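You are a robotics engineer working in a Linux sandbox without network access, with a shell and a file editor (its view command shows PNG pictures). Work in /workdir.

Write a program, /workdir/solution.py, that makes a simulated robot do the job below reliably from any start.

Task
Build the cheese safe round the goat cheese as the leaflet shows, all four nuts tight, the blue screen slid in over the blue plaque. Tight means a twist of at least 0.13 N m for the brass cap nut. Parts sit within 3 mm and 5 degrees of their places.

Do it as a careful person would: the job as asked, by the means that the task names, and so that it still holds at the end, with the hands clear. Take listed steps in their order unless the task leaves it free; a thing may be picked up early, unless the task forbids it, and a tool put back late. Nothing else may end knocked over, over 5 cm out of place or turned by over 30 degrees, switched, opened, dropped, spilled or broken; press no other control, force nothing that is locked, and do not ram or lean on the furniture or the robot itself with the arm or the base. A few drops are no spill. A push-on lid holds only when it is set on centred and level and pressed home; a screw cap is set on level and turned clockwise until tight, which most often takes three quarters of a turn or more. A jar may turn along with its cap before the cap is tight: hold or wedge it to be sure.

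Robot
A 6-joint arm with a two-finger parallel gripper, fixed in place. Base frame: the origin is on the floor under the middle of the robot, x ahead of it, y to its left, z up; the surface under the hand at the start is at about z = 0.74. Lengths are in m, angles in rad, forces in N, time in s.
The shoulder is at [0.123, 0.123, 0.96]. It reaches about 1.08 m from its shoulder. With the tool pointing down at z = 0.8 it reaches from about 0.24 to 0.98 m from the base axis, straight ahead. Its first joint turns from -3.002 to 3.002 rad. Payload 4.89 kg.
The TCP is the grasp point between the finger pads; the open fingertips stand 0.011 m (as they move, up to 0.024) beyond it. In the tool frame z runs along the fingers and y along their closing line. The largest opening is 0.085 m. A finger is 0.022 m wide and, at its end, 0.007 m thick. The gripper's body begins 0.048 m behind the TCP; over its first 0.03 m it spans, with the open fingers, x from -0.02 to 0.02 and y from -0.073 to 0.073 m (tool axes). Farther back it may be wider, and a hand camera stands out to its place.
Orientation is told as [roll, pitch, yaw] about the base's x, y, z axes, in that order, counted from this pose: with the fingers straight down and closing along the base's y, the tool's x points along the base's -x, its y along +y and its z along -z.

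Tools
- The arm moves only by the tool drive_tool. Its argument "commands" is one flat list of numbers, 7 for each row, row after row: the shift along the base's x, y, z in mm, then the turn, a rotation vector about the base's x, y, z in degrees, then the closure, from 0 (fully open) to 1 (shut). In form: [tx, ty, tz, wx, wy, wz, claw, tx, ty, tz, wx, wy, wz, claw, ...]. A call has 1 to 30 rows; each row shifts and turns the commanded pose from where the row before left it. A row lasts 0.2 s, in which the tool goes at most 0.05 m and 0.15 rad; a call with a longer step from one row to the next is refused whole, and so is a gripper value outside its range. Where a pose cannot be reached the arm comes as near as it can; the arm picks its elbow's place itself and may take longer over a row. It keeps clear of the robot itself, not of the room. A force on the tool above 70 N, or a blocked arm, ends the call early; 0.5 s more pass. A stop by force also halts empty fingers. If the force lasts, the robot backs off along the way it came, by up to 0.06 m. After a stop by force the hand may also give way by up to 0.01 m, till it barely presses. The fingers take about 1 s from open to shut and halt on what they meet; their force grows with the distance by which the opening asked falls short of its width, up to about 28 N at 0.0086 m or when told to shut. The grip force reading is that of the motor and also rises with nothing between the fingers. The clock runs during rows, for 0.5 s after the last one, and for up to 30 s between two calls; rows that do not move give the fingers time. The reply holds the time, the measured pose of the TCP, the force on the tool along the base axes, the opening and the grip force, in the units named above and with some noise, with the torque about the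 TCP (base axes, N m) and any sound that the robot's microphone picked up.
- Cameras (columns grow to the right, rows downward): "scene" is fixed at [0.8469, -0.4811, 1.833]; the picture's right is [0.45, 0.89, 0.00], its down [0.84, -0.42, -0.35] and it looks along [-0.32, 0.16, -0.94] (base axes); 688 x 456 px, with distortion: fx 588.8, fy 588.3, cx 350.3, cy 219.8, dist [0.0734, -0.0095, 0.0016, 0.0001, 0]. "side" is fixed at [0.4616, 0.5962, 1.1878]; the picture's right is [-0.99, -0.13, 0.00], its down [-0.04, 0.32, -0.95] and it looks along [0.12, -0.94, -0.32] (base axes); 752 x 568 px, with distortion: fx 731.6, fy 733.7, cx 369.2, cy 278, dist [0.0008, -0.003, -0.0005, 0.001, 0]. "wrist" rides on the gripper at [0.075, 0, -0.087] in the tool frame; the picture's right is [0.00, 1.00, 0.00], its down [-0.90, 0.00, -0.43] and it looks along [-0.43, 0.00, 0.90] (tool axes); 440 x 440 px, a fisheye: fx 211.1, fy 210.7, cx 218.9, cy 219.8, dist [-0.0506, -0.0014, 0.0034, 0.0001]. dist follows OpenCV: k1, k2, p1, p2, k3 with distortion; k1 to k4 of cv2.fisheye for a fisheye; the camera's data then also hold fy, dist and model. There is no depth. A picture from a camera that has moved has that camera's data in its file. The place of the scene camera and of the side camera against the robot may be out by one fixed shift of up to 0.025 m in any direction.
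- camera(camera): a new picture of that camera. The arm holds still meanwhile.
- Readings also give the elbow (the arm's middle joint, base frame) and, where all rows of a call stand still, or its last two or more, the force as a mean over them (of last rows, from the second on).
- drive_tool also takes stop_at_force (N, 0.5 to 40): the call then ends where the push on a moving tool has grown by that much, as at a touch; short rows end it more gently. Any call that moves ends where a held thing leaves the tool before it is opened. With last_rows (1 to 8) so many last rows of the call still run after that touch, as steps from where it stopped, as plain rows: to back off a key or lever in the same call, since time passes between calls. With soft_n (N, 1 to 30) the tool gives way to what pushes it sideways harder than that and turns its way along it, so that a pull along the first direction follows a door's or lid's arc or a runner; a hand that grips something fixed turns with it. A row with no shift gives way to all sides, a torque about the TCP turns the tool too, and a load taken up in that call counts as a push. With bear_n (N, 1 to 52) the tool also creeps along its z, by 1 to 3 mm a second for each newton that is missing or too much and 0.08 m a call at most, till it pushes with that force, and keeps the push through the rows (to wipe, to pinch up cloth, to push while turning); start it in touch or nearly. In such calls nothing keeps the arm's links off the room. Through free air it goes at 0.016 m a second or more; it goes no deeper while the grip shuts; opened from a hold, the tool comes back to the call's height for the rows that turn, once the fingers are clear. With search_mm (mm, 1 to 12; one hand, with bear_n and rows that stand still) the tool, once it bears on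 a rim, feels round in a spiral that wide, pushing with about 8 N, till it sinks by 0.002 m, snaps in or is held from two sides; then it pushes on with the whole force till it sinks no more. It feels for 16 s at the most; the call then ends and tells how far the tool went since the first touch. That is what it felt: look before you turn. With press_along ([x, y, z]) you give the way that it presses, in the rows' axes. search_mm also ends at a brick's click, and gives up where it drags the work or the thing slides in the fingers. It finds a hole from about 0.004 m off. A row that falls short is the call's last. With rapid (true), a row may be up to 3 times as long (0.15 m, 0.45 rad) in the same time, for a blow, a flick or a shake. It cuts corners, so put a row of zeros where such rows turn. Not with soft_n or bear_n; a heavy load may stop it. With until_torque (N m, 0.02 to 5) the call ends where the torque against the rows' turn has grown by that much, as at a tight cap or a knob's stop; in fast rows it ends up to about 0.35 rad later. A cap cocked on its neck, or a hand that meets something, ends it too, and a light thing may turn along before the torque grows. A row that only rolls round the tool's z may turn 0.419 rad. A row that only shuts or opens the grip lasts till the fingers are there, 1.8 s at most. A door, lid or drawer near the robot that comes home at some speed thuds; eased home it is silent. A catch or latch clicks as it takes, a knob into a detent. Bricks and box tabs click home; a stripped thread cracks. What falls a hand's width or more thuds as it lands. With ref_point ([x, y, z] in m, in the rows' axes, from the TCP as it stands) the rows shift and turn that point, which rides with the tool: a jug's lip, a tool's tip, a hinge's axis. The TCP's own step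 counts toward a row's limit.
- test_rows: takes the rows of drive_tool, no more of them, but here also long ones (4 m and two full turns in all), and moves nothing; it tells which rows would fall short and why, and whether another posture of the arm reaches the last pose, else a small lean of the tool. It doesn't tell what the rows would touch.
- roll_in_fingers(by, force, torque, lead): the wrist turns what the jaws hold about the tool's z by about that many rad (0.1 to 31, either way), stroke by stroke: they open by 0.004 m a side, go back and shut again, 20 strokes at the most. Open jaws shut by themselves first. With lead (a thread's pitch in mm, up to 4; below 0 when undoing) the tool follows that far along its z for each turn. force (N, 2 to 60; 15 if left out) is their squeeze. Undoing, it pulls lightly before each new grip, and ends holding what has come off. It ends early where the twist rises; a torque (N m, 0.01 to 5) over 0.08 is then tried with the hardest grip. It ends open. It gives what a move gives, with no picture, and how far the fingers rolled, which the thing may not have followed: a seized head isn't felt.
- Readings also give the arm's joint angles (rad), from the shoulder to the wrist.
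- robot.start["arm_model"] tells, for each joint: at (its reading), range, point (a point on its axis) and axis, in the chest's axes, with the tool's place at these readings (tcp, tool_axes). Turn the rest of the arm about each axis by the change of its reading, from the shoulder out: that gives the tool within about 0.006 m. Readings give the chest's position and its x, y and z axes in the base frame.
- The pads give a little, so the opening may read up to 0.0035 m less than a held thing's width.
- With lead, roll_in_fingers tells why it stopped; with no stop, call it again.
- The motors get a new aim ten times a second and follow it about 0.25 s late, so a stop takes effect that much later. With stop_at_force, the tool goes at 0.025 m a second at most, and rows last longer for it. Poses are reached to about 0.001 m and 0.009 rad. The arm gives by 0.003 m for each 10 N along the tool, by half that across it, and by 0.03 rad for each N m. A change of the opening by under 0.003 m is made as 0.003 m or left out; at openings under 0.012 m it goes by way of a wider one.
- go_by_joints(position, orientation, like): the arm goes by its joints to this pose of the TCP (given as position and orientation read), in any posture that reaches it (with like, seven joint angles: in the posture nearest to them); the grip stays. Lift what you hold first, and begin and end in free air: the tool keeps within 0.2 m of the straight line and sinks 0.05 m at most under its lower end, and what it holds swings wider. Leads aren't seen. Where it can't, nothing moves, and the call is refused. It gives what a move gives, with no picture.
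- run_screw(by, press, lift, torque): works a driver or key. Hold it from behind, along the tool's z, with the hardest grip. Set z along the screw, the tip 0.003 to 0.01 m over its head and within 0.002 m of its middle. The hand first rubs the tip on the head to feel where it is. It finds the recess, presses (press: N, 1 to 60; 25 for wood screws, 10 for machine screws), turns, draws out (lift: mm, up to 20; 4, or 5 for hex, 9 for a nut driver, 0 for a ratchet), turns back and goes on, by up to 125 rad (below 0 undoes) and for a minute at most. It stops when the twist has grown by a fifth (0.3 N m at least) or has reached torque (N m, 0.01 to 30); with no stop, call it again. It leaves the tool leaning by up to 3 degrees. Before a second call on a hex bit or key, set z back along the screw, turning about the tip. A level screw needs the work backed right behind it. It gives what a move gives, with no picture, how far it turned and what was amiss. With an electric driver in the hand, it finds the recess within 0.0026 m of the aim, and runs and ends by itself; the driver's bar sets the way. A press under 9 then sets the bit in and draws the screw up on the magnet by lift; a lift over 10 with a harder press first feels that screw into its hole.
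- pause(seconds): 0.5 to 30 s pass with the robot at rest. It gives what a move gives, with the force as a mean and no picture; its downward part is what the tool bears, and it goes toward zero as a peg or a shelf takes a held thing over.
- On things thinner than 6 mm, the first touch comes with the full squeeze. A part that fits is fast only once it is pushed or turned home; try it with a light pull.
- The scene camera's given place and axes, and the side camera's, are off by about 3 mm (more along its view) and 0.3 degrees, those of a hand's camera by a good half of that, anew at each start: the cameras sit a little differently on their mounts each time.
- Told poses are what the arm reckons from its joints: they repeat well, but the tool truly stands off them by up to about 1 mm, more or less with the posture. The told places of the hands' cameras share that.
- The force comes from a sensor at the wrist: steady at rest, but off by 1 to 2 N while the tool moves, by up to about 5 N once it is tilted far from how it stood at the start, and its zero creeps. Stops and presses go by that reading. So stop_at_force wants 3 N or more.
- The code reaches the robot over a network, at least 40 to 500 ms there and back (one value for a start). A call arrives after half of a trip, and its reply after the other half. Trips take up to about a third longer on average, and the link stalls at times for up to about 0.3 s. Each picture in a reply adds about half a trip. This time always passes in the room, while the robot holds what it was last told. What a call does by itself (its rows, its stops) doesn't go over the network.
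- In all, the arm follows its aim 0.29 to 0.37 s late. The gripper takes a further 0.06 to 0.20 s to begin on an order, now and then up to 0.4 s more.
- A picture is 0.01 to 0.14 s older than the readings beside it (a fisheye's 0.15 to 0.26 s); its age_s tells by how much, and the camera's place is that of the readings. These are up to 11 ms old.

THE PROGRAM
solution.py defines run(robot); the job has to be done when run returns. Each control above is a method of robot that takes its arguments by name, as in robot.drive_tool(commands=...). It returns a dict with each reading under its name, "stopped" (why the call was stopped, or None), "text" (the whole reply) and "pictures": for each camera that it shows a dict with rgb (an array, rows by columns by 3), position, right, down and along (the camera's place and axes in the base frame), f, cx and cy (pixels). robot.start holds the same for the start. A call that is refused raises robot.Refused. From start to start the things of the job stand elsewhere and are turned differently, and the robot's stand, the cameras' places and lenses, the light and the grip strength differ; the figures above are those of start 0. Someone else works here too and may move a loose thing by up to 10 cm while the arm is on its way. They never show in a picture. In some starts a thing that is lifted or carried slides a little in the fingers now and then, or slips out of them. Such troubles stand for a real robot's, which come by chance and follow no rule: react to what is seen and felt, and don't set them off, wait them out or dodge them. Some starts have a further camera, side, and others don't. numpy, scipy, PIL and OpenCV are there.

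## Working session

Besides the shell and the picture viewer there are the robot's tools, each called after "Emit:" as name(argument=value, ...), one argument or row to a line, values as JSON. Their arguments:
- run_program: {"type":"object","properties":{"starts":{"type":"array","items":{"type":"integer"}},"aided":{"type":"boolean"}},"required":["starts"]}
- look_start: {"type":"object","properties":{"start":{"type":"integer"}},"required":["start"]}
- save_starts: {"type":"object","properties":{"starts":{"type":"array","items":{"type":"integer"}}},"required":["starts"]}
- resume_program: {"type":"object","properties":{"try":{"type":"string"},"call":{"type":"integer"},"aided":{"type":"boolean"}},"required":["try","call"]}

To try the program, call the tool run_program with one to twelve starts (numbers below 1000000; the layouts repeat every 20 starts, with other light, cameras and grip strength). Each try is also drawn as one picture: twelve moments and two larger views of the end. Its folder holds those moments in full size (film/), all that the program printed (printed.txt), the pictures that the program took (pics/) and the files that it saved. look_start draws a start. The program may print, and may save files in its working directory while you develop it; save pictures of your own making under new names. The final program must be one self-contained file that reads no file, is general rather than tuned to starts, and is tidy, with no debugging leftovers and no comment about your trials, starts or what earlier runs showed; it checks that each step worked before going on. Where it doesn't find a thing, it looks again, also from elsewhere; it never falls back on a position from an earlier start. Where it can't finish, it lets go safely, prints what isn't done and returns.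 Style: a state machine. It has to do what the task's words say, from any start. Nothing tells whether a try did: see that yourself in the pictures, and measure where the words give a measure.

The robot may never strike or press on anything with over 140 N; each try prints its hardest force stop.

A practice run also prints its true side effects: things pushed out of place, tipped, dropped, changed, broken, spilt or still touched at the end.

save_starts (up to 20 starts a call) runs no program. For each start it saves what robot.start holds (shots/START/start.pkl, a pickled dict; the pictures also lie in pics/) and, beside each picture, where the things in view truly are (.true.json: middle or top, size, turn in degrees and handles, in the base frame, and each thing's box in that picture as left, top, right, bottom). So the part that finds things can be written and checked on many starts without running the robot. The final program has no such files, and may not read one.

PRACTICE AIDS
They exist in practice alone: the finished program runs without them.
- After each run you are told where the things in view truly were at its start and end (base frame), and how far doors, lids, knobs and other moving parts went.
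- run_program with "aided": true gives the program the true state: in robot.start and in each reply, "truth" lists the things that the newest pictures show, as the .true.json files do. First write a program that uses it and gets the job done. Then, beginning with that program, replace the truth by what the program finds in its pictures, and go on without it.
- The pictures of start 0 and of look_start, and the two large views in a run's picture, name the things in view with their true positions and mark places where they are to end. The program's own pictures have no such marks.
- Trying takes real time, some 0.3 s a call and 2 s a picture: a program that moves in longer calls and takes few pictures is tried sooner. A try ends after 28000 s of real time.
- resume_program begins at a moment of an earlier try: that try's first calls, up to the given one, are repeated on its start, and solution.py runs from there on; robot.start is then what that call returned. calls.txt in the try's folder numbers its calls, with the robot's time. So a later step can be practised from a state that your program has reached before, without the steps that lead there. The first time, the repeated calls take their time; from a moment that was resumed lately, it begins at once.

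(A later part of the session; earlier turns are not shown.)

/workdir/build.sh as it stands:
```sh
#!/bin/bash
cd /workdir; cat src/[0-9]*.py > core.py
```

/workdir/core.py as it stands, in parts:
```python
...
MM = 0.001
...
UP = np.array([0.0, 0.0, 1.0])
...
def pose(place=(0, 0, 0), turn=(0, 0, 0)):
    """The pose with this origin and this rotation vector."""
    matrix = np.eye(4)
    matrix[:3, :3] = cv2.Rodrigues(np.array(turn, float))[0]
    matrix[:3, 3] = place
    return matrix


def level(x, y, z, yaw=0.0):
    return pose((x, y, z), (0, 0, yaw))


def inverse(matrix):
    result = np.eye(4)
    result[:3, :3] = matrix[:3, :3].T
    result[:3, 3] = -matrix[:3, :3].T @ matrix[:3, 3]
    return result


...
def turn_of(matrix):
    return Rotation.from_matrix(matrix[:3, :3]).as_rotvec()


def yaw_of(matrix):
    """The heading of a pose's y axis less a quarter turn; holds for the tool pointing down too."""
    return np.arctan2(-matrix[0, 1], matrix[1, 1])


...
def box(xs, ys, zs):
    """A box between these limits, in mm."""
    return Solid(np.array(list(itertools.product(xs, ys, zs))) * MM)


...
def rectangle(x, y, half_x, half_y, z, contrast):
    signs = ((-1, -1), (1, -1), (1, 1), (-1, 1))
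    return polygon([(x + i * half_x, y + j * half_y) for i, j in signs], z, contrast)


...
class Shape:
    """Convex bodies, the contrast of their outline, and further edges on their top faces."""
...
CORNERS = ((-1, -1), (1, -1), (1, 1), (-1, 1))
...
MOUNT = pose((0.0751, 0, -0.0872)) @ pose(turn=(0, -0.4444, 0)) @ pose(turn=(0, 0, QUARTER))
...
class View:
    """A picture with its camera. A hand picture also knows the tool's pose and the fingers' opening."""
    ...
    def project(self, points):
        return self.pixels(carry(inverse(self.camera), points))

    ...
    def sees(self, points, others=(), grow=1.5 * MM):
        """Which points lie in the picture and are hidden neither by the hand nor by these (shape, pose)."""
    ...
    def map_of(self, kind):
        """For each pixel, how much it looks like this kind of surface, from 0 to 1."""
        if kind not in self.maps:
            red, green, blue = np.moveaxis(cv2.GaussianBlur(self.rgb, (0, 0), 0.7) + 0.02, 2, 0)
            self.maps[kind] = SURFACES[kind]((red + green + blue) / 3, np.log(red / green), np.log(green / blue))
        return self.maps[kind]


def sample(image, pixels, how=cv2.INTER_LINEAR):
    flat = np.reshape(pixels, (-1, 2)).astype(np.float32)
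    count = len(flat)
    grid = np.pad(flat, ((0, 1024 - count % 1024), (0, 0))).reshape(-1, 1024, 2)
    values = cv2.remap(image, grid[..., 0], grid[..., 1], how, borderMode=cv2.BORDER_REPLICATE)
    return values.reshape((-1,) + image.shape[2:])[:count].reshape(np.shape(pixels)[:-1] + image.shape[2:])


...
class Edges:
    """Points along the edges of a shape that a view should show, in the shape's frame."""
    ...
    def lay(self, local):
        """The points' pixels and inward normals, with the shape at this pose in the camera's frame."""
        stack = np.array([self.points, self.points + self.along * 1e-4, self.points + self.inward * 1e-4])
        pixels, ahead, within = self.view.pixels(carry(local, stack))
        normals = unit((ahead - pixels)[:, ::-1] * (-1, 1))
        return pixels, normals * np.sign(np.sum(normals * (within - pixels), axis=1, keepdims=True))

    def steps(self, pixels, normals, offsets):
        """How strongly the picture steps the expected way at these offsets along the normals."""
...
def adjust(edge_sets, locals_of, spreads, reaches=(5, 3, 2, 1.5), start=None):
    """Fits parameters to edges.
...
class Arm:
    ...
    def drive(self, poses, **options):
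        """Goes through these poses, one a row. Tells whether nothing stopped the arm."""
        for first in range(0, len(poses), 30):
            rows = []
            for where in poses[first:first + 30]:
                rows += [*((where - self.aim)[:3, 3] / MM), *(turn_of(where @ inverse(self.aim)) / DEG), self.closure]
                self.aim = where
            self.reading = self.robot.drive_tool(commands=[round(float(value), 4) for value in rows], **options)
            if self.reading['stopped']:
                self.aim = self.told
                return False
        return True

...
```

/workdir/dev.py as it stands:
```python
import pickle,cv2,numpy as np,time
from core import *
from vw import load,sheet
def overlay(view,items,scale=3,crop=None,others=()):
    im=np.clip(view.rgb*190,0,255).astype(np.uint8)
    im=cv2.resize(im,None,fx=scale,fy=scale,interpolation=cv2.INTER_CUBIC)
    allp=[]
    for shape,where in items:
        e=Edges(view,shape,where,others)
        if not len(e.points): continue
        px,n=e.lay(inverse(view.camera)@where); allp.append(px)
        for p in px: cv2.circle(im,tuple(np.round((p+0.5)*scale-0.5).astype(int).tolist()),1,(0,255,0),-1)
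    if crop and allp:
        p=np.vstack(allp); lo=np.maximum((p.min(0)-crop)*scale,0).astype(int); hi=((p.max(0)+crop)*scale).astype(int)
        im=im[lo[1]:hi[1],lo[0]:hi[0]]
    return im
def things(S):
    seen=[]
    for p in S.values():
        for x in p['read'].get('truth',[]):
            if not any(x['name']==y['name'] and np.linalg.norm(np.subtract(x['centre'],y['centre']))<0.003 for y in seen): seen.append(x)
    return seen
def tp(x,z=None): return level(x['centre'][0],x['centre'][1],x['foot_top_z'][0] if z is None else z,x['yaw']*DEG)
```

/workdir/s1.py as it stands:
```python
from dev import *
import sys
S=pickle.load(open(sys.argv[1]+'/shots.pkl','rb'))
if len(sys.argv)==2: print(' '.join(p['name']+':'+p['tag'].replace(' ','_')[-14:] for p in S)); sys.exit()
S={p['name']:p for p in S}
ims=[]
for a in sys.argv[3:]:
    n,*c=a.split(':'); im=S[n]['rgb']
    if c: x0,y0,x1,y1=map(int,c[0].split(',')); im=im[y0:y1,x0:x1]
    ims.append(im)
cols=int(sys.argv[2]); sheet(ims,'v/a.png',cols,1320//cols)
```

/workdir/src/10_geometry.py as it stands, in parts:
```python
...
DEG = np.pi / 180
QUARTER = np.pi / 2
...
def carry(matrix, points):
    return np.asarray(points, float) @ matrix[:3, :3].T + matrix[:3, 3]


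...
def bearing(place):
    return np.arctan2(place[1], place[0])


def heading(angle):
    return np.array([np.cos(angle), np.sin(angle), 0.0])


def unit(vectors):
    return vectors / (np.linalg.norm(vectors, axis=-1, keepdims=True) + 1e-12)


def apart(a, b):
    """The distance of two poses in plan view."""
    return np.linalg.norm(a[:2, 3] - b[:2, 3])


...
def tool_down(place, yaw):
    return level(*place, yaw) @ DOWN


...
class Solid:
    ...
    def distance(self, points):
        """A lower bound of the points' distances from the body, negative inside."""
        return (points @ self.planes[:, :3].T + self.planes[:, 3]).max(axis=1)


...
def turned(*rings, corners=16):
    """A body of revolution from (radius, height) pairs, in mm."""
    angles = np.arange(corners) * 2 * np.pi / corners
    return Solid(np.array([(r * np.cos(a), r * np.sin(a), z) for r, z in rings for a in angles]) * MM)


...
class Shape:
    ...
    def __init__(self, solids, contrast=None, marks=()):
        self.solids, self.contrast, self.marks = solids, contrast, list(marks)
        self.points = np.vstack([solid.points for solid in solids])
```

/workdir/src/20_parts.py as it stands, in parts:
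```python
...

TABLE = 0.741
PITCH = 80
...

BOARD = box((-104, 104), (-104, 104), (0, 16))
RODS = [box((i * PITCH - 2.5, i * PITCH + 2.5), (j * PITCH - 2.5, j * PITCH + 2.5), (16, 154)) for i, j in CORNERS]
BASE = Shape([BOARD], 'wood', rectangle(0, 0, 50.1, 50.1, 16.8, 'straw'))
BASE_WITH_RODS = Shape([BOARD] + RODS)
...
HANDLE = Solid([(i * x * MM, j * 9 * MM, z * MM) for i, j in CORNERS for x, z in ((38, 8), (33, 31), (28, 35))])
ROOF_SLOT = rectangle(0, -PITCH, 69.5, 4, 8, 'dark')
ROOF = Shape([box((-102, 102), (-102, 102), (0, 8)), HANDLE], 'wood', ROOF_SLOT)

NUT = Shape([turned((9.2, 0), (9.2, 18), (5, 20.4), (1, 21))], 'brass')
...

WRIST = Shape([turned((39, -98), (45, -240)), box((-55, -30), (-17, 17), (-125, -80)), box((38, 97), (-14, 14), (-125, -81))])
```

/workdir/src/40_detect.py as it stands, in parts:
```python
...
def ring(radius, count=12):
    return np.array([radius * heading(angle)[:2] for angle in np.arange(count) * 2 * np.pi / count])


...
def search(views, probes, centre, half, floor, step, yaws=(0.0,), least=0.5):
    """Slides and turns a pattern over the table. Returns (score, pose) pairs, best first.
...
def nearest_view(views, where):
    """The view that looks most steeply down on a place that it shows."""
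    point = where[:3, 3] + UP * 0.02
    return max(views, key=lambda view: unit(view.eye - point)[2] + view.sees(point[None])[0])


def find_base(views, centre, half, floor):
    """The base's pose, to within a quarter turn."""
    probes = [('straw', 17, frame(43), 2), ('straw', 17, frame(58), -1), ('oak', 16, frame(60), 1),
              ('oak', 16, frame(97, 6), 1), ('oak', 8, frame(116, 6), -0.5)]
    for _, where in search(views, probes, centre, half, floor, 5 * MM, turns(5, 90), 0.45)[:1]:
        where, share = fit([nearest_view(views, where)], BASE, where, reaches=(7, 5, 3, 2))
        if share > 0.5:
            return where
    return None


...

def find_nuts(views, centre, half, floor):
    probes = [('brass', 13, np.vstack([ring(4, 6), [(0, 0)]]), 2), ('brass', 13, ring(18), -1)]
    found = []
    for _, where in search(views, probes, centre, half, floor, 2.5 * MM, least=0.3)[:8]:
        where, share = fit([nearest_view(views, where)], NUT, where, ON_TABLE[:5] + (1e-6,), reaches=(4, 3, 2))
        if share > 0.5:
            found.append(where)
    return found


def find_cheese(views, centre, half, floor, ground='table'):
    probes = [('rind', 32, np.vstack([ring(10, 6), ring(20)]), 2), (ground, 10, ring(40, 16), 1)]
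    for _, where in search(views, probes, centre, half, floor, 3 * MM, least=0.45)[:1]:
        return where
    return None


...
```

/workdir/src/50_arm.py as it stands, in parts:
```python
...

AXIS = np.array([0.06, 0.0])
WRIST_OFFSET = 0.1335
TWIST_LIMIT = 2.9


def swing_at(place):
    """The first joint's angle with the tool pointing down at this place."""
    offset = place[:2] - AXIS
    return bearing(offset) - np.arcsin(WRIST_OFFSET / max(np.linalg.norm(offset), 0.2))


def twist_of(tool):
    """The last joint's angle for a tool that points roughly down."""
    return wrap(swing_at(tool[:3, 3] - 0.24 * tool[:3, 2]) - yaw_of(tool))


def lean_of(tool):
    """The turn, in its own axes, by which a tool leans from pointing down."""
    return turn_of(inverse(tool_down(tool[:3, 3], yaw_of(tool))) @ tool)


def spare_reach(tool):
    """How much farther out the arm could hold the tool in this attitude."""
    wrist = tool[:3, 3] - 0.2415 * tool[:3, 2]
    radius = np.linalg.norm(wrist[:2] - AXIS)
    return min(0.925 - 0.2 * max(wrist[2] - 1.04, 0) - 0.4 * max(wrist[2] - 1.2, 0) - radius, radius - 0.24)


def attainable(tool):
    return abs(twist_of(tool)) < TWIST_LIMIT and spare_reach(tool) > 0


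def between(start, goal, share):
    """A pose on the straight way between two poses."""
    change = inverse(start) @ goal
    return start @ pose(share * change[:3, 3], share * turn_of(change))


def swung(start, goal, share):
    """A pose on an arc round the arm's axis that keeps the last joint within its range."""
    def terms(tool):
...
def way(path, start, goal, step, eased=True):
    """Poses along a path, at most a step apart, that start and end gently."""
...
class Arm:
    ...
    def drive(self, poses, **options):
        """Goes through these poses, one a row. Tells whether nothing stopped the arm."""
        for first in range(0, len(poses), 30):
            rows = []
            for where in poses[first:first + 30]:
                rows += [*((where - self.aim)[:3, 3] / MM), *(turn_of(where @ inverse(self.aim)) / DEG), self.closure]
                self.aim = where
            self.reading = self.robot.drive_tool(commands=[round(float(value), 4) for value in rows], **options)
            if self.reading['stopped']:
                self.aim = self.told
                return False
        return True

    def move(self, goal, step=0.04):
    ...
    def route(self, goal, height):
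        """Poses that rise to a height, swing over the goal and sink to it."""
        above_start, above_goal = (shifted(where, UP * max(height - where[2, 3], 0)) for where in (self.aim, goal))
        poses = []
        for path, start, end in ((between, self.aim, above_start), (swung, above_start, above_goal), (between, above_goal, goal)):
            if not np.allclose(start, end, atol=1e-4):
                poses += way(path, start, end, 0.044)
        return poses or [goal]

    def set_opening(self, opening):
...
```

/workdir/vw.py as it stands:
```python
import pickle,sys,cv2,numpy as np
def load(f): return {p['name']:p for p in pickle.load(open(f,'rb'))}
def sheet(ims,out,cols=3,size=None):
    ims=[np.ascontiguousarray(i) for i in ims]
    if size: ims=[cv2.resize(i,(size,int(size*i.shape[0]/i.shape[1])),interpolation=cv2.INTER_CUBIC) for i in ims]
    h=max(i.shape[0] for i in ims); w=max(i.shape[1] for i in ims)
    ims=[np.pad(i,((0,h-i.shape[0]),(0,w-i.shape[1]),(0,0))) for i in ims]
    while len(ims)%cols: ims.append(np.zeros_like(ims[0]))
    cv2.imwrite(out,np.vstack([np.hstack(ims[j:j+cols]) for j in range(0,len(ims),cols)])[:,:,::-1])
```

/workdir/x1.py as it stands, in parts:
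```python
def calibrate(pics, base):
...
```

```bash
cd /workdir && grep -v 'truth grooved' runs/005_start0/log.txt | sed -n '/posts_top2/,$p' | grep -v ' look ' | grep -v 'dt 3 ' | cut -c1-170 | sed 's/drive_tool/dt/' | head -42;  python3 s1.py runs/005_start0 3 114 121 123 125 128 163
```

```text
  #113 dt 13  [0.7646, -0.0845, 0.9504] [0.005, -0.007, -0.579] F [-1.0, -0.6, 0.8] T [0.11, -0.15, -0.01] w 0.0753 0.1  
screen [765.2  -84.57 746.73] -33.06503880771418 0.9914529914529915
  #115 dt 3  [0.7646, -0.0847, 0.925] [0.005, -0.007, -0.579] F [-0.4, -0.5, 0.7] T [0.09, -0.06, 0.01] w 0.0204 0.0  
  #117 dt 11 {'stop_at_force': 6} [0.7645, -0.0847, 0.8751] [0.003, -0.007, -0.579] F [-1.3, 0.3, 0.9] T [-0.03, -0.19, 0.0] w 0.0204 0.0  
  #119 dt 3  [0.7645, -0.0847, 0.8751] [0.003, -0.007, -0.579] F [-1.02, 0.29, 1.19] T [0.0, -0.17, 0.01] w 0.0059 26.2  
  #120 dt 2  [0.7645, -0.0847, 0.8751] [0.003, -0.007, -0.579] F [-1.09, 0.38, 1.23] T [0.0, -0.14, 0.02] w 0.0059 26.9  
  #122 dt 6  [0.7648, -0.0849, 0.9151] [0.005, -0.007, -0.579] F [-0.8, -0.4, -0.3] T [0.07, -0.14, -0.01] w 0.0059 26.1  
   truth fly screen [-337.41   37.83  103.27] yaw 93.27129555541126 tilt 0 [0.785, 0.905]
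   truth fly screen [-375.04   35.02   63.27] yaw 93.27129555541126 tilt 0 [0.745, 0.864]
   truth fly screen [-413.26   33.02   63.27] yaw 93.27129555541126 tilt 0 [0.745, 0.864]
  #124 dt 22  [0.4868, -0.3994, 1.0164] [0.011, -0.012, -0.633] F [-0.7, 0.0, 0.6] T [0.03, -0.1, 0.01] w 0.0059 27.1  
   truth fly screen [ 81.02   0.06 205.27] yaw 90.27129555541124 tilt 1 [0.886, 1.007]
   truth fly screen [-375.04   35.02   63.27] yaw 93.27129555541126 tilt 0 [0.745, 0.864]
   truth fly screen [-413.26   33.02   63.27] yaw 93.27129555541126 tilt 0 [0.745, 0.864]
 base fit [-0.57 -0.34 -0.  ] -0.08854405644910841 0.9953917050691244
  #126 dt 11 {'stop_at_force': 5} [0.4878, -0.3989, 1.0114] [0.009, -0.014, -0.633] F [-0.7, -0.1, 0.1] T [0.02, -0.1, -0.02] w 0.0059 26.4 STOP stopped in row 7:
 height over seat 125.54408227133129
   truth fly screen [ 80.19   0.74 200.27] yaw 90.35983961186038 tilt 1 [0.882, 1.002]
   truth fly screen [-374.53   34.79   63.27] yaw 93.35983961186034 tilt 0 [0.745, 0.864]
   truth fly screen [-412.74   32.73   63.27] yaw 93.35983961186034 tilt 0 [0.745, 0.864]
  #129 dt 3  [0.4878, -0.3989, 1.0117] [0.009, -0.014, -0.633] F [-0.58, -0.21, 0.73] T [0.03, -0.1, -0.02] w 0.0249 0.0  
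  #130 dt 7  [0.4873, -0.399, 1.0721] [0.009, -0.014, -0.633] F [-1.3, -0.6, -0.5] T [0.1, -0.2, 0.01] w 0.0249 0.1  
   truth fly screen [ 82.06   8.32 169.27] yaw 90.35983961186038 tilt 27 [0.826, 0.995]
   truth fly screen [-374.53   34.79   63.27] yaw 93.35983961186034 tilt 0 [0.745, 0.864]
   truth fly screen [-412.74   32.73   63.27] yaw 93.35983961186034 tilt 0 [0.745, 0.864]
  #132 dt 16  [0.7842, -0.0525, 0.9501] [0.002, 0.004, -0.58] F [-1.1, -0.6, 0.5] T [0.11, -0.17, 0.03] w 0.0249 0.1  
screen [785.26 -52.39 746.73] -33.1469248398111 1.0
  #134 dt 3  [0.7848, -0.0521, 0.9243] [0.002, 0.005, -0.58] F [-0.7, -0.1, 1.1] T [0.03, -0.12, 0.0] w 0.0199 0.0  
  #136 dt 11 {'stop_at_force': 6} [0.785, -0.0525, 0.8752] [0.002, 0.004, -0.58] F [-0.5, -0.2, 0.7] T [0.05, -0.06, 0.01] w 0.0199 0.0  
  #138 dt 3  [0.785, -0.0525, 0.8751] [0.002, 0.004, -0.58] F [-0.61, -0.21, 0.84] T [0.06, -0.04, 0.0] w 0.0059 26.4  
  #139 dt 2  [0.785, -0.0525, 0.8751] [0.002, 0.004, -0.58] F [-0.6, -0.23, 0.82] T [0.05, -0.12, 0.0] w 0.0059 26.5  
  #141 dt 6  [0.7848, -0.0524, 0.9153] [0.002, 0.004, -0.58] F [-0.7, -0.2, -0.3] T [0.06, -0.13, -0.01] w 0.0059 26.3  
   truth fly screen [ 82.06   8.32 169.27] yaw 90.35983961186038 tilt 27 [0.826, 0.995]
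   truth fly screen [-374.53   34.79  103.27] yaw 93.35983961186034 tilt 0 [0.785, 0.904]
   truth fly screen [-412.74   32.73   63.27] yaw 93.35983961186034 tilt 0 [0.745, 0.864]
  #143 dt 28  [0.5987, -0.3814, 1.0163] [0.002, 0.002, -2.209] F [-0.6, -0.4, 0.2] T [0.07, -0.09, 0.02] w 0.0059 26.7  
   truth fly screen [ 82.06   8.32 169.27] yaw 90.35983961186038 tilt 27 [0.826, 0.995]
   truth fly screen [  2.09  79.84 204.27] yaw -0.6401603881396343 tilt 0 [0.886, 1.006]
   truth fly screen [-412.74   32.73   63.27] yaw 93.35983961186034 tilt 0 [0.745, 0.864]
 base fit [ 0.1  -0.01 -0.  ] -0.046048583921029965 1.0
  #145 dt 11 {'stop_at_force': 5} [0.5983, -0.3821, 1.0115] [0.002, 0.007, -2.21] F [-0.7, 0.2, -0.4] T [-0.01, -0.1, 0.01] w 0.0059 27.0 STOP stopped in row 7: t
 height over seat 125.24872553691036
```

View /workdir/v/a.png

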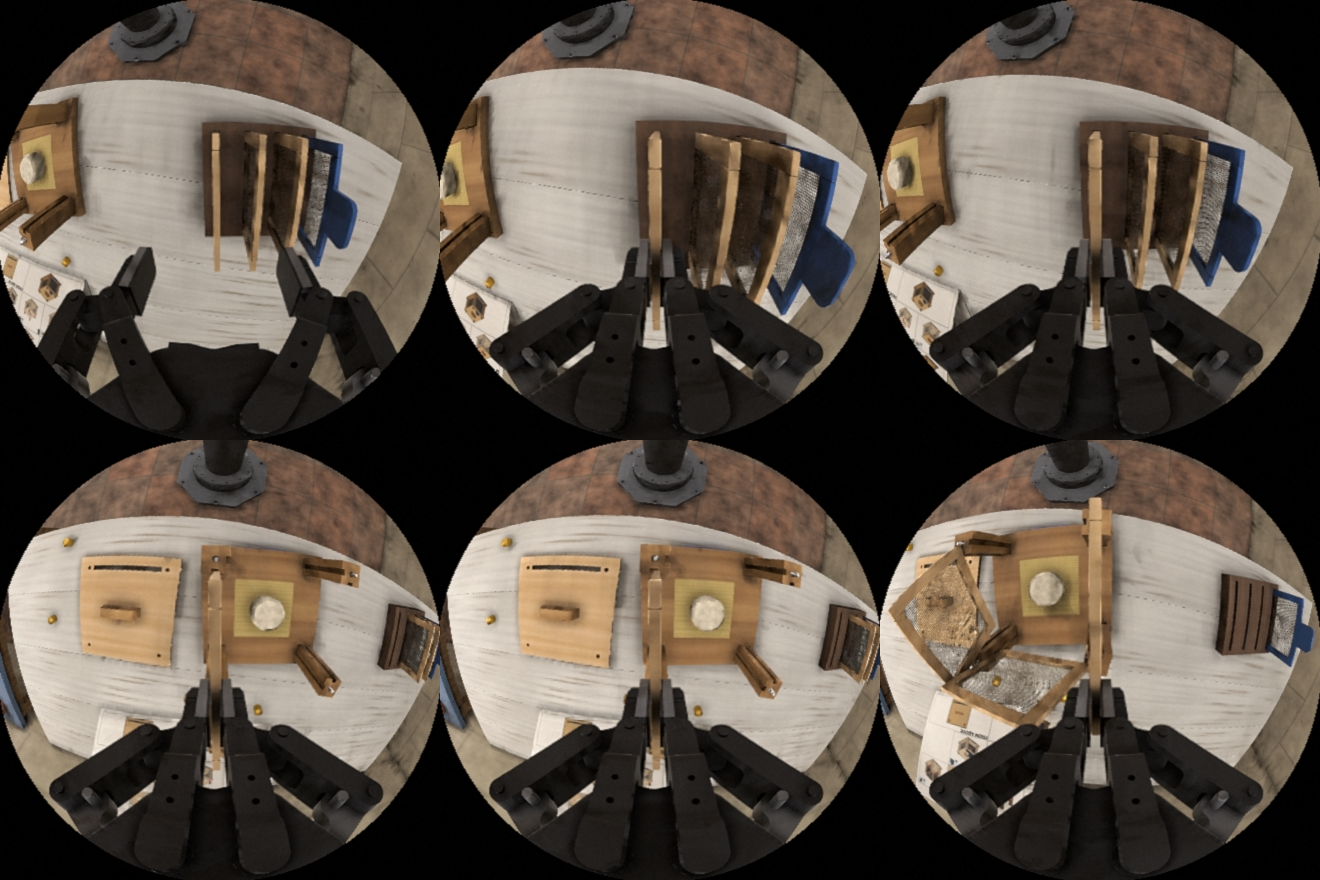

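```bash
cd /workdir && cat > t6.py <<'E'
from dev import *
np.set_printoptions(suppress=True,linewidth=200,precision=2)
mat=Shape([box((-104,104),(-104,104),(-18,-0.01))],None,rectangle(0,0,50.1,50.1,0,'straw'))
top=Shape([box((-104,104),(-104,104),(-18,-0.01))],None,rectangle(0,0,104,104,0,'wood'))
sock=Shape([box((-104,104),(-104,104),(-18,-0.01))],None,sum([rectangle(i*80,j*80,16,16,0,'dark') for i,j in CORNERS],[]))
def sc(s): return np.diag([s,s,1,1.])
out=[]
for s in range(10):
    S=load(f'runs/004_start{s}/shots.pkl'); mount,base=pickle.load(open('cal004.pkl','rb'))[s]
    r=[]
    for shape in (mat,top):
        b=level(*base[:2,3],0.758,yaw_of(base))
        views=[View(S[n],0.085,mount) for n in ['cal0','cal1','cal2','cal3','calhigh','survey0','survey1','survey2']]
        E=[Edges(v,shape,b) for v in views]
        vals,share=adjust(E,lambda t:[inverse(v.camera)@b@level(*t[:4])@sc(1+t[4]) for v in views],[0.02,0.02,0.02,0.2,0.1],(3,2,1.5,1.5))
        r+=[758+vals[2]*1000,(1+vals[4])*(50.1 if shape is mat else 104),share]
    # sockets size
    best=[]
    for h in np.arange(15,17.01,0.25):
        sh=Shape(sock.solids,None,sum([rectangle(i*80,j*80,h,h,0,'dark') for i,j in CORNERS],[]))
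        tot=[]
        for v in views[:4]:
            e=Edges(v,sh,b@level(*vals[:4])); px,n=e.lay(inverse(v.camera)@b@level(*vals[:4])); tot.append(e.steps(px,n,np.array([0.]))[:,0])
        best.append(np.concatenate(tot).mean())
    out.append(r); print(s,np.array(r),np.arange(15,17.01,0.25)[np.argmax(best)])
print(np.mean(out,0),np.std(out,0))
E
python3 t6.py; grep 'truth grooved' runs/005_start0/log.txt | tail -4
```

```text
0 [756.87  50.25   1.   755.95 103.99   0.96] 16.0
1 [756.75  50.24   1.   755.77 104.04   0.95] 16.0
2 [757.08  50.26   0.99 756.03 103.96   0.97] 16.0
3 [757.16  50.26   1.   755.76 104.04   0.97] 16.0
4 [756.69  50.22   0.93 755.9  104.01   0.97] 16.0
5 [756.97  50.22   1.   755.92 103.99   0.97] 16.0
6 [756.51  50.09   0.99 755.92 104.01   0.97] 16.0
7 [756.76  50.12   1.   755.86 104.04   0.96] 16.0
8 [756.91  50.13   1.   755.9  104.01   0.98] 16.0
9 [756.69  50.12   0.99 755.86 104.02   0.96] 16.0
[756.84  50.19   0.99 755.89 104.01   0.97] [0.19 0.06 0.02 0.08 0.02 0.01]
   truth grooved post [-79.7  -81.11  78.27] yaw -1.5634734505218781 tilt 1 [0.758, 0.882]
   truth grooved post [ 80.51 -80.92  78.27] yaw 87.43652654947813 tilt 1 [0.758, 0.882]
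   truth grooved post [80.32 79.28 74.27] yaw -179.56347345052185 tilt 0 [0.754, 0.878]
   truth grooved post [-80.69  78.5   78.27] yaw -104.56347345052188 tilt 0 [0.758, 0.882]
```

```bash
cd /workdir && cat > t6.py <<'E'
from dev import *
np.set_printoptions(suppress=True,linewidth=200,precision=2)
body=[box((-104,104),(-104,104),(-18,0))]
mat=Shape(body,None,rectangle(0,0,50,50,0.01,'straw'))
top=Shape(body,'wood')
sock=Shape(body,None,sum([rectangle(i*80,j*80,16,16,0.01,'dark') for i,j in CORNERS],[]))
def sc(s): return np.diag([s,s,1,1.])
out=[]
for s in range(10):
    S=load(f'runs/004_start{s}/shots.pkl'); mount,base=pickle.load(open('cal004.pkl','rb'))[s]
    b=level(*base[:2,3],0.758,yaw_of(base))
    views=[View(S[n],0.085,mount) for n in ['cal0','cal1','cal2','cal3','calhigh']]
    E=[Edges(v,sh,b) for sh in (top,mat) for v in views]
    def L(t):
        m=MOUNT@pose(t[:3],t[3:6]); B=b@level(t[6],t[7],0,t[8])
        return [inverse(v.tool@m)@B@sc(1+t[11]) for v in views]+[inverse(v.tool@m)@B@level(0,0,t[9])@sc(1+t[10]) for v in views]
    d=inverse(MOUNT)@mount
    vals,share=adjust(E,L,[5*MM]*3+[0.003]*3+[0.02,0.02,0.2,0.01,0.1,0.1],(4,3,2,1.5,1.5),[*d[:3,3],*turn_of(d),0,0,0,0,0,0])
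    m=MOUNT@pose(vals[:3],vals[3:6])
    r=[*(m[:3,3]-MOUNT[:3,3])*1000,*vals[3:6]*1000,vals[9]*1000,50*(1+vals[10]),104*(1+vals[11]),share]
    out.append(r); print(s,np.array(r))
print(np.mean(out,0),np.std(out,0))
E
python3 t6.py
```

```text
0 [ -1.43   1.7    1.91  -1.18   2.89   1.41   1.01  50.04 103.64   0.99]
1 [ -0.09  -1.37   0.41   0.15  -0.15  -0.06   1.29  50.04 103.8    1.  ]
2 [ -1.15   1.47   2.09  -0.23   2.2    0.94   1.15  50.13 103.74   0.99]
3 [ -2.01   0.91  -0.76   0.05   1.34   0.62   1.43  50.08 103.69   0.99]
4 [  0.38   1.86  -2.2   -1.68  -2.15  -1.12   0.77  49.89 103.36   0.97]
5 [ -0.64   0.22   0.99  -0.69   1.35   0.65   1.22  49.84 103.29   1.  ]
6 [ -0.63  -0.16   0.59  -1.9   -0.31  -0.16   0.47  50.06 103.84   0.99]
7 [ -0.83   2.03   0.85  -0.89  -0.66  -0.41   0.99  50.03 103.94   0.99]
8 [ -2.09  -0.24   1.04  -0.28   2.15   0.99   1.16  49.98 103.76   1.  ]
9 [  0.95   0.22  -2.41  -2.02  -0.01   0.02   0.96  49.94 103.75   1.  ]
[ -0.75   0.66   0.25  -0.87   0.66   0.29   1.04  50.   103.68   0.99] [0.93 1.06 1.48 0.76 1.49 0.72 0.26 0.09 0.19 0.01]
```

```bash
cd /workdir && python3 - <<'E'
import re
p='src/20_parts.py'; s=open(p).read()
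s=s.replace("TABLE = 0.741","TABLE = 0.74").replace("(0, 16))","(0, 18))").replace("(16, 154)","(18, 154)").replace("50.1, 50.1, 16.8","50.1, 50.1, 19")
open(p,'w').write(s)
p='src/40_detect.py'; s=open(p).read()
s=s.replace("('straw', 17,","('straw', 19,").replace("('oak', 16,","('oak', 18,")
open(p,'w').write(s)
E
./build.sh; cat > t_cal.py <<'E'
from dev import *
exec(open('x1.py').read().split('def run')[0])
out={}
for s in range(10):
    S=load(f'runs/004_start{s}/shots.pkl'); T=things(S)
    base=tp([x for x in T if x['name']=='cheese safe base'][0])
    out[s]=calibrate([S[n] for n in ['cal0','cal1','cal2','cal3','calhigh']],base); print(s,out[s][1][2,3])
pickle.dump(out,open('cal004.pkl','wb'))
E
python3 t_cal.py | tr '\n' ' '; cat > t7.py <<'E'
from dev import *
np.set_printoptions(suppress=True,linewidth=200,precision=2)
ims=[]
for s in range(10):
    S=load(f'runs/004_start{s}/shots.pkl'); mount,base=pickle.load(open('cal004.pkl','rb'))[s]; T=things(S)
    white=View(S['first'],0.085).white
    vs=[View(S['survey%d'%k],0.085,mount,white) for k in range(3)]
    for x in T:
        if 'nut' in x['name']:
            w=tp(x); v=nearest_view(vs,w); p=v.project(w[:3,3]+UP*0.012).astype(int)
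            crop=v.rgb[max(p[1]-10,0):p[1]+10,max(p[0]-10,0):p[0]+10]; m=v.map_of('brass')[max(p[1]-10,0):p[1]+10,max(p[0]-10,0):p[0]+10]
            ims.append(cv2.resize(np.clip(np.hstack([crop*190,np.dstack([m]*3)*255]),0,255).astype(np.uint8),(160,80),interpolation=cv2.INTER_NEAREST))
sheet(ims,'v/a.png',8)
E
python3 t7.py
```

```text
0 0.7403277753363454 1 0.7399872851757009 2 0.7405526128109202 3 0.7395111316748914 4 0.7386488479641251 5 0.7397453555426072 6 0.740074949104288 7 0.7402639660085395 8 0.7402033752410971 9 0.7389208697217029 
```

View /workdir/v/a.png

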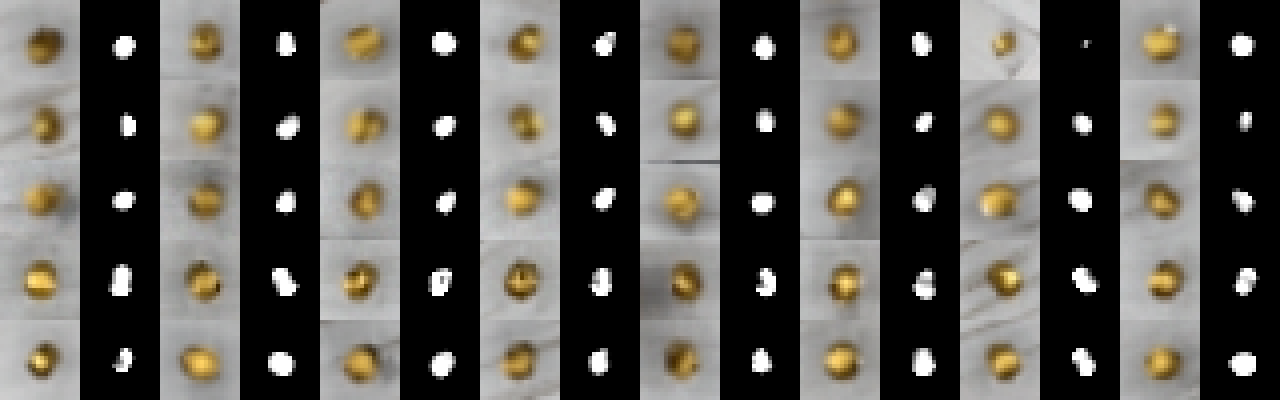

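```bash
cd /workdir && python3 - <<'E'
p='src/10_geometry.py'; s=open(p).read()
s=s.replace('''        self.points = np.vstack([solid.points for solid in solids])
''','''        self.points = np.vstack([solid.points for solid in solids])
        self.middle = (self.points.min(axis=0) + self.points.max(axis=0)) / 2
        self.radius = np.linalg.norm(self.points - self.middle, axis=1).max()

    @functools.cached_property
    def wire(self):
        """Points along all edges."""
        return np.vstack([np.linspace(a, b, int(np.linalg.norm(b - a) / (7 * MM)) + 2) for solid in self.solids for a, b in solid.ends])


def gap(thing, others, enough=0.03):
    """The least distance from a (shape, pose) to any of the others, as far as it is under enough."""
    least = enough
    for other in others:
        if np.linalg.norm(carry(thing[1], thing[0].middle) - carry(other[1], other[0].middle)) < thing[0].radius + other[0].radius + least:
            for (shape, where), (against, there) in ((thing, other), (other, thing)):
                points = carry(inverse(there) @ where, shape.wire)
                points = points[np.linalg.norm(points - against.middle, axis=1) < against.radius + enough]
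                if len(points):
                    least = min(least, *(solid.distance(points).min() for solid in against.solids))
    return least
''')
open(p,'w').write(s)

p='src/20_parts.py'; s=open(p).read()
s=s.replace('''WRIST = Shape([turned((39, -98), (45, -240)), box((-55, -30), (-17, 17), (-125, -80)), box((38, 97), (-14, 14), (-125, -81))])''',
'''WRIST = Shape([turned((39, -98), (45, -240), corners=10), box((-55, -30), (-17, 17), (-125, -80)), box((38, 97), (-14, 14), (-125, -81))])''')
s=s.replace('''ROOF = Shape([box((-102, 102), (-102, 102), (0, 8)), HANDLE], 'wood', ROOF_SLOT)
''','''ROOF = Shape([box((-102, 102), (-102, 102), (0, 8)), HANDLE], 'wood', ROOF_SLOT)
''')
open(p,'w').write(s)

p='src/50_arm.py'; s=open(p).read()
a=s.index('AXIS = np'); b=s.index('def between')
s=s[:a]+'''AXIS = np.array([0.06, 0.0])
SHOULDER_HEIGHT, ARM_LENGTH, WRIST_OFFSET, WRIST_LINK, TOOL_LENGTH = 0.96, 0.817, 0.1335, 0.1, 0.242
TWIST_LIMIT = 2.9


def swing_at(place):
    """The first joint's angle with the wrist over this place."""
    offset = place[:2] - AXIS
    return bearing(offset) - np.arcsin(WRIST_OFFSET / max(np.linalg.norm(offset), 0.2))


def wrist_of(tool):
    return tool[:3, 3] - TOOL_LENGTH * tool[:3, 2]


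def twist_of(tool):
    """The last joint's angle."""
    swing = swing_at(wrist_of(tool))
    return np.arctan2(-heading(swing + QUARTER) @ tool[:3, 0], heading(swing + QUARTER) @ tool[:3, 1])


def lean_of(tool):
    """The turn, in its own axes, by which a tool leans from pointing down."""
    return turn_of(inverse(tool_down(tool[:3, 3], yaw_of(tool))) @ tool)


def stretch_of(tool):
    """The share of its length to which the arm is stretched."""
    wrist = wrist_of(tool)
    side = heading(swing_at(wrist) + QUARTER)
    joint = wrist - WRIST_OFFSET * side - WRIST_LINK * unit(np.cross(tool[:3, 2], side))
    return np.linalg.norm(joint - (*AXIS, SHOULDER_HEIGHT)) / ARM_LENGTH


def attainable(tool):
    return abs(twist_of(tool)) < TWIST_LIMIT and 0.27 < stretch_of(tool) < 0.985


def within_reach(tool):
    """The pose, leaning outward as far as the arm needs to get there."""
    axis = heading(bearing(tool[:2, 3] - AXIS) - QUARTER)
    leaning = tool.copy()
    for angle in np.arange(0, 45, 0.5) * DEG:
        leaning[:3, :3] = pose(turn=axis * angle)[:3, :3] @ tool[:3, :3]
        if stretch_of(leaning) < 0.985:
            break
    return leaning


'''+s[b:]
s=s.replace('''            rows = []
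            for where in poses[first:first + 30]:
                rows += [*((where - self.aim)[:3, 3] / MM), *(turn_of(where @ inverse(self.aim)) / DEG), self.closure]
                self.aim = where
            self.reading = self.robot.drive_tool(commands=[round(float(value), 4) for value in rows], **options)
            if self.reading['stopped']:
                self.aim = self.told
                return False
        return True
''','''            stations = [self.aim] + poses[first:first + 30]
            rows = [[*((b - a)[:3, 3] / MM), *(turn_of(b @ inverse(a)) / DEG), self.closure] for a, b in zip(stations, stations[1:])]
            self.reading = self.robot.drive_tool(commands=np.round(rows, 4).ravel().tolist(), **options)
            self.aim = stations[-1]
            if self.reading['stopped']:
                self.aim = self.stopping_place(stations) if "row's line" in self.reading['stopped'] else self.told
                return False
        return True

    def stopping_place(self, stations):
        """The commanded pose after a touch, which lies on the rows' line as far along as the tool got."""
        start, end = stations[0], stations[-1]
        line = (end - start)[:3, 3]
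        return between(start, end, (self.told - start)[:3, 3] @ line / max(line @ line, 1e-12))
''')
s=s.replace('''        for path, start, end in ((between, self.aim, above_start), (swung, above_start, above_goal), (between, above_goal, goal)):
            if not np.allclose(start, end, atol=1e-4):
                poses += way(path, start, end, 0.044)
        return poses or [goal]
''','''        for path, start, end in ((between, self.aim, above_start), (swung, above_start, above_goal), (between, above_goal, goal)):
            if not np.allclose(start, end, atol=1e-4):
                poses += way(lambda *ends: within_reach(path(*ends)), start, end, 0.044)
        return poses or [goal]
''')
open(p,'w').write(s)

p='src/40_detect.py'; s=open(p).read()
a=s.index('def find_nuts'); b=s.index('def find_cheese')
s=s[:a]+'''def distinct(poses, spacing):
    """The poses without those that lie close to an earlier one."""
    kept = []
    for where in poses:
        if all(apart(where, other) > spacing for other in kept):
            kept.append(where)
    return kept


def find_nuts(views, centre, half, floor):
    probes = [('brass', 12, np.vstack([ring(3, 6), [(0, 0)]]), 2), ('brass', 12, ring(20), -1)]
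    found = [(unit(view.eye - where[:3, 3])[2], where) for view in views
             for _, where in search([view], probes, centre, half, floor, 2.5 * MM, least=0.3)[:8]]
    return distinct([where for _, where in sorted(found, key=lambda pair: -pair[0])], 0.017)


'''+s[b:]
s+='''

def plaque_marks(views, base):
    """How blue the middle of each of the base's four sides is, or None where no view shows that side."""
    marks = []
    for side in (base @ level(0, 0, 0, k * QUARTER) for k in range(4)):
        face = carry(side, np.array([(x, -105, z) for x in range(-28, 29, 4) for z in (6, 9, 12)]) * MM)
        slants = [(np.linalg.norm(np.diff(view.project(face[[21, 23]]), axis=0)), view) for view in views
                  if carry(inverse(side), view.eye)[1] < -0.15 and view.sees(face).all()]
        marks.append(max((sample(view.map_of('blue'), view.project(face)).mean() for height, view in slants if height > 1.0), default=None))
    return marks
'''
open(p,'w').write(s)
E
./build.sh; cat > t8.py <<'E'
from dev import *
np.set_printoptions(suppress=True,linewidth=200,precision=2)
for s in range(10):
    S=load(f'runs/004_start{s}/shots.pkl'); mount,base=pickle.load(open('cal004.pkl','rb'))[s]; T=things(S)
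    white=View(S['first'],0.085).white
    vs=[View(S['survey%d'%k],0.085,mount,white) for k in range(3)]
    N=[tp(x) for x in T if 'nut' in x['name']]
    ws=find_nuts(vs,base[:3,3],0.65,0.74)
    f=lambda m:[None if x is None else round(float(x),2) for x in m]
    print(s,[int(min(apart(w,n) for n in N)*1000) for w in ws],f(plaque_marks(vs+[View(S['first'],0.085,mount,white)],base)),f(plaque_marks([View(S[n],0.085,mount,white) for n in S if n[:3] in('pos','nut','roo','rac')],base)))
    for n in ('post0','cal0','cheese','rack'):
        v=View(S[n],0.085,mount,white); j=S[n]['pose'][2]
        if s<2: print('   ',twist_of(v.tool),j[6],swing_at(wrist_of(v.tool)),j[0],stretch_of(v.tool),np.sqrt(.425**2+.392**2+2*.425*.392*np.cos(j[3]))/.817)
E
python3 t8.py
```

```text
0 [1, 1, 1, 1] [None, 0.0, None, 0.0] [None, 0.0, 0.0, 0.0]
    0.7993802279244738 -0.799 -0.6611474904887903 -0.661 0.9033242564023015 0.9027781112328386
    -2.3546541436437787 2.354 -0.8467436613797468 -0.848 0.6294593571153791 0.6282550929293853
    0.20858716005738526 -0.209 -1.2954951612752728 -1.297 0.9860069002248166 0.9854390626940406
    -0.30182654372582707 0.302 -0.2710514348294609 -0.271 0.8418368696807694 0.8413742823614941
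1 [1, 2, 1] [None, 0.0, None, 0.0] [None, 0.0, None, 0.0]
    0.7685676995382165 -0.768 -1.0129943701521436 -1.012 0.7649885885563568 0.7643196471573899
    -2.359474669716202 2.36 -1.2479721639718164 -1.248 0.5694416676391552 0.5679236802729001
    0.23386501726188236 -0.234 -1.679873227914622 -1.681 0.9029158446671729 0.9019169589226222
    -0.10371512327038249 0.103 -0.5599180534534207 -0.56 0.7748929385854184 0.7748405670907389
2 [1, 2, 2, 2] [0.0, None, 0.0, None] [0.15, 0.0, 0.0, None]
3 [0, 1, 1, 3] [None, None, None, 0.0] [None, 0.0, None, 0.0]
4 [2, 0, 2, 1] [None, 0.0, None, 0.0] [0.0, 0.0, None, 0.0]
5 [0, 3, 1, 1] [0.0, 0.0, 0.0, None] [0.06, 0.0, 0.0, 0.0]
6 [1, 0, 2, 2] [None, None, 0.0, 0.0] [0.52, 0.0, 0.0, 0.0]
7 [1, 4, 1, 0] [0.0, 0.0, None, 0.0] [None, 0.0, 0.0, 0.0]
8 [2, 1, 2, 4] [None, None, None, None] [None, 0.0, 0.0, 0.0]
9 [1, 0, 2, 2] [0.0, 0.0, None, 0.0] [0.02, 0.0, None, 0.0]
```

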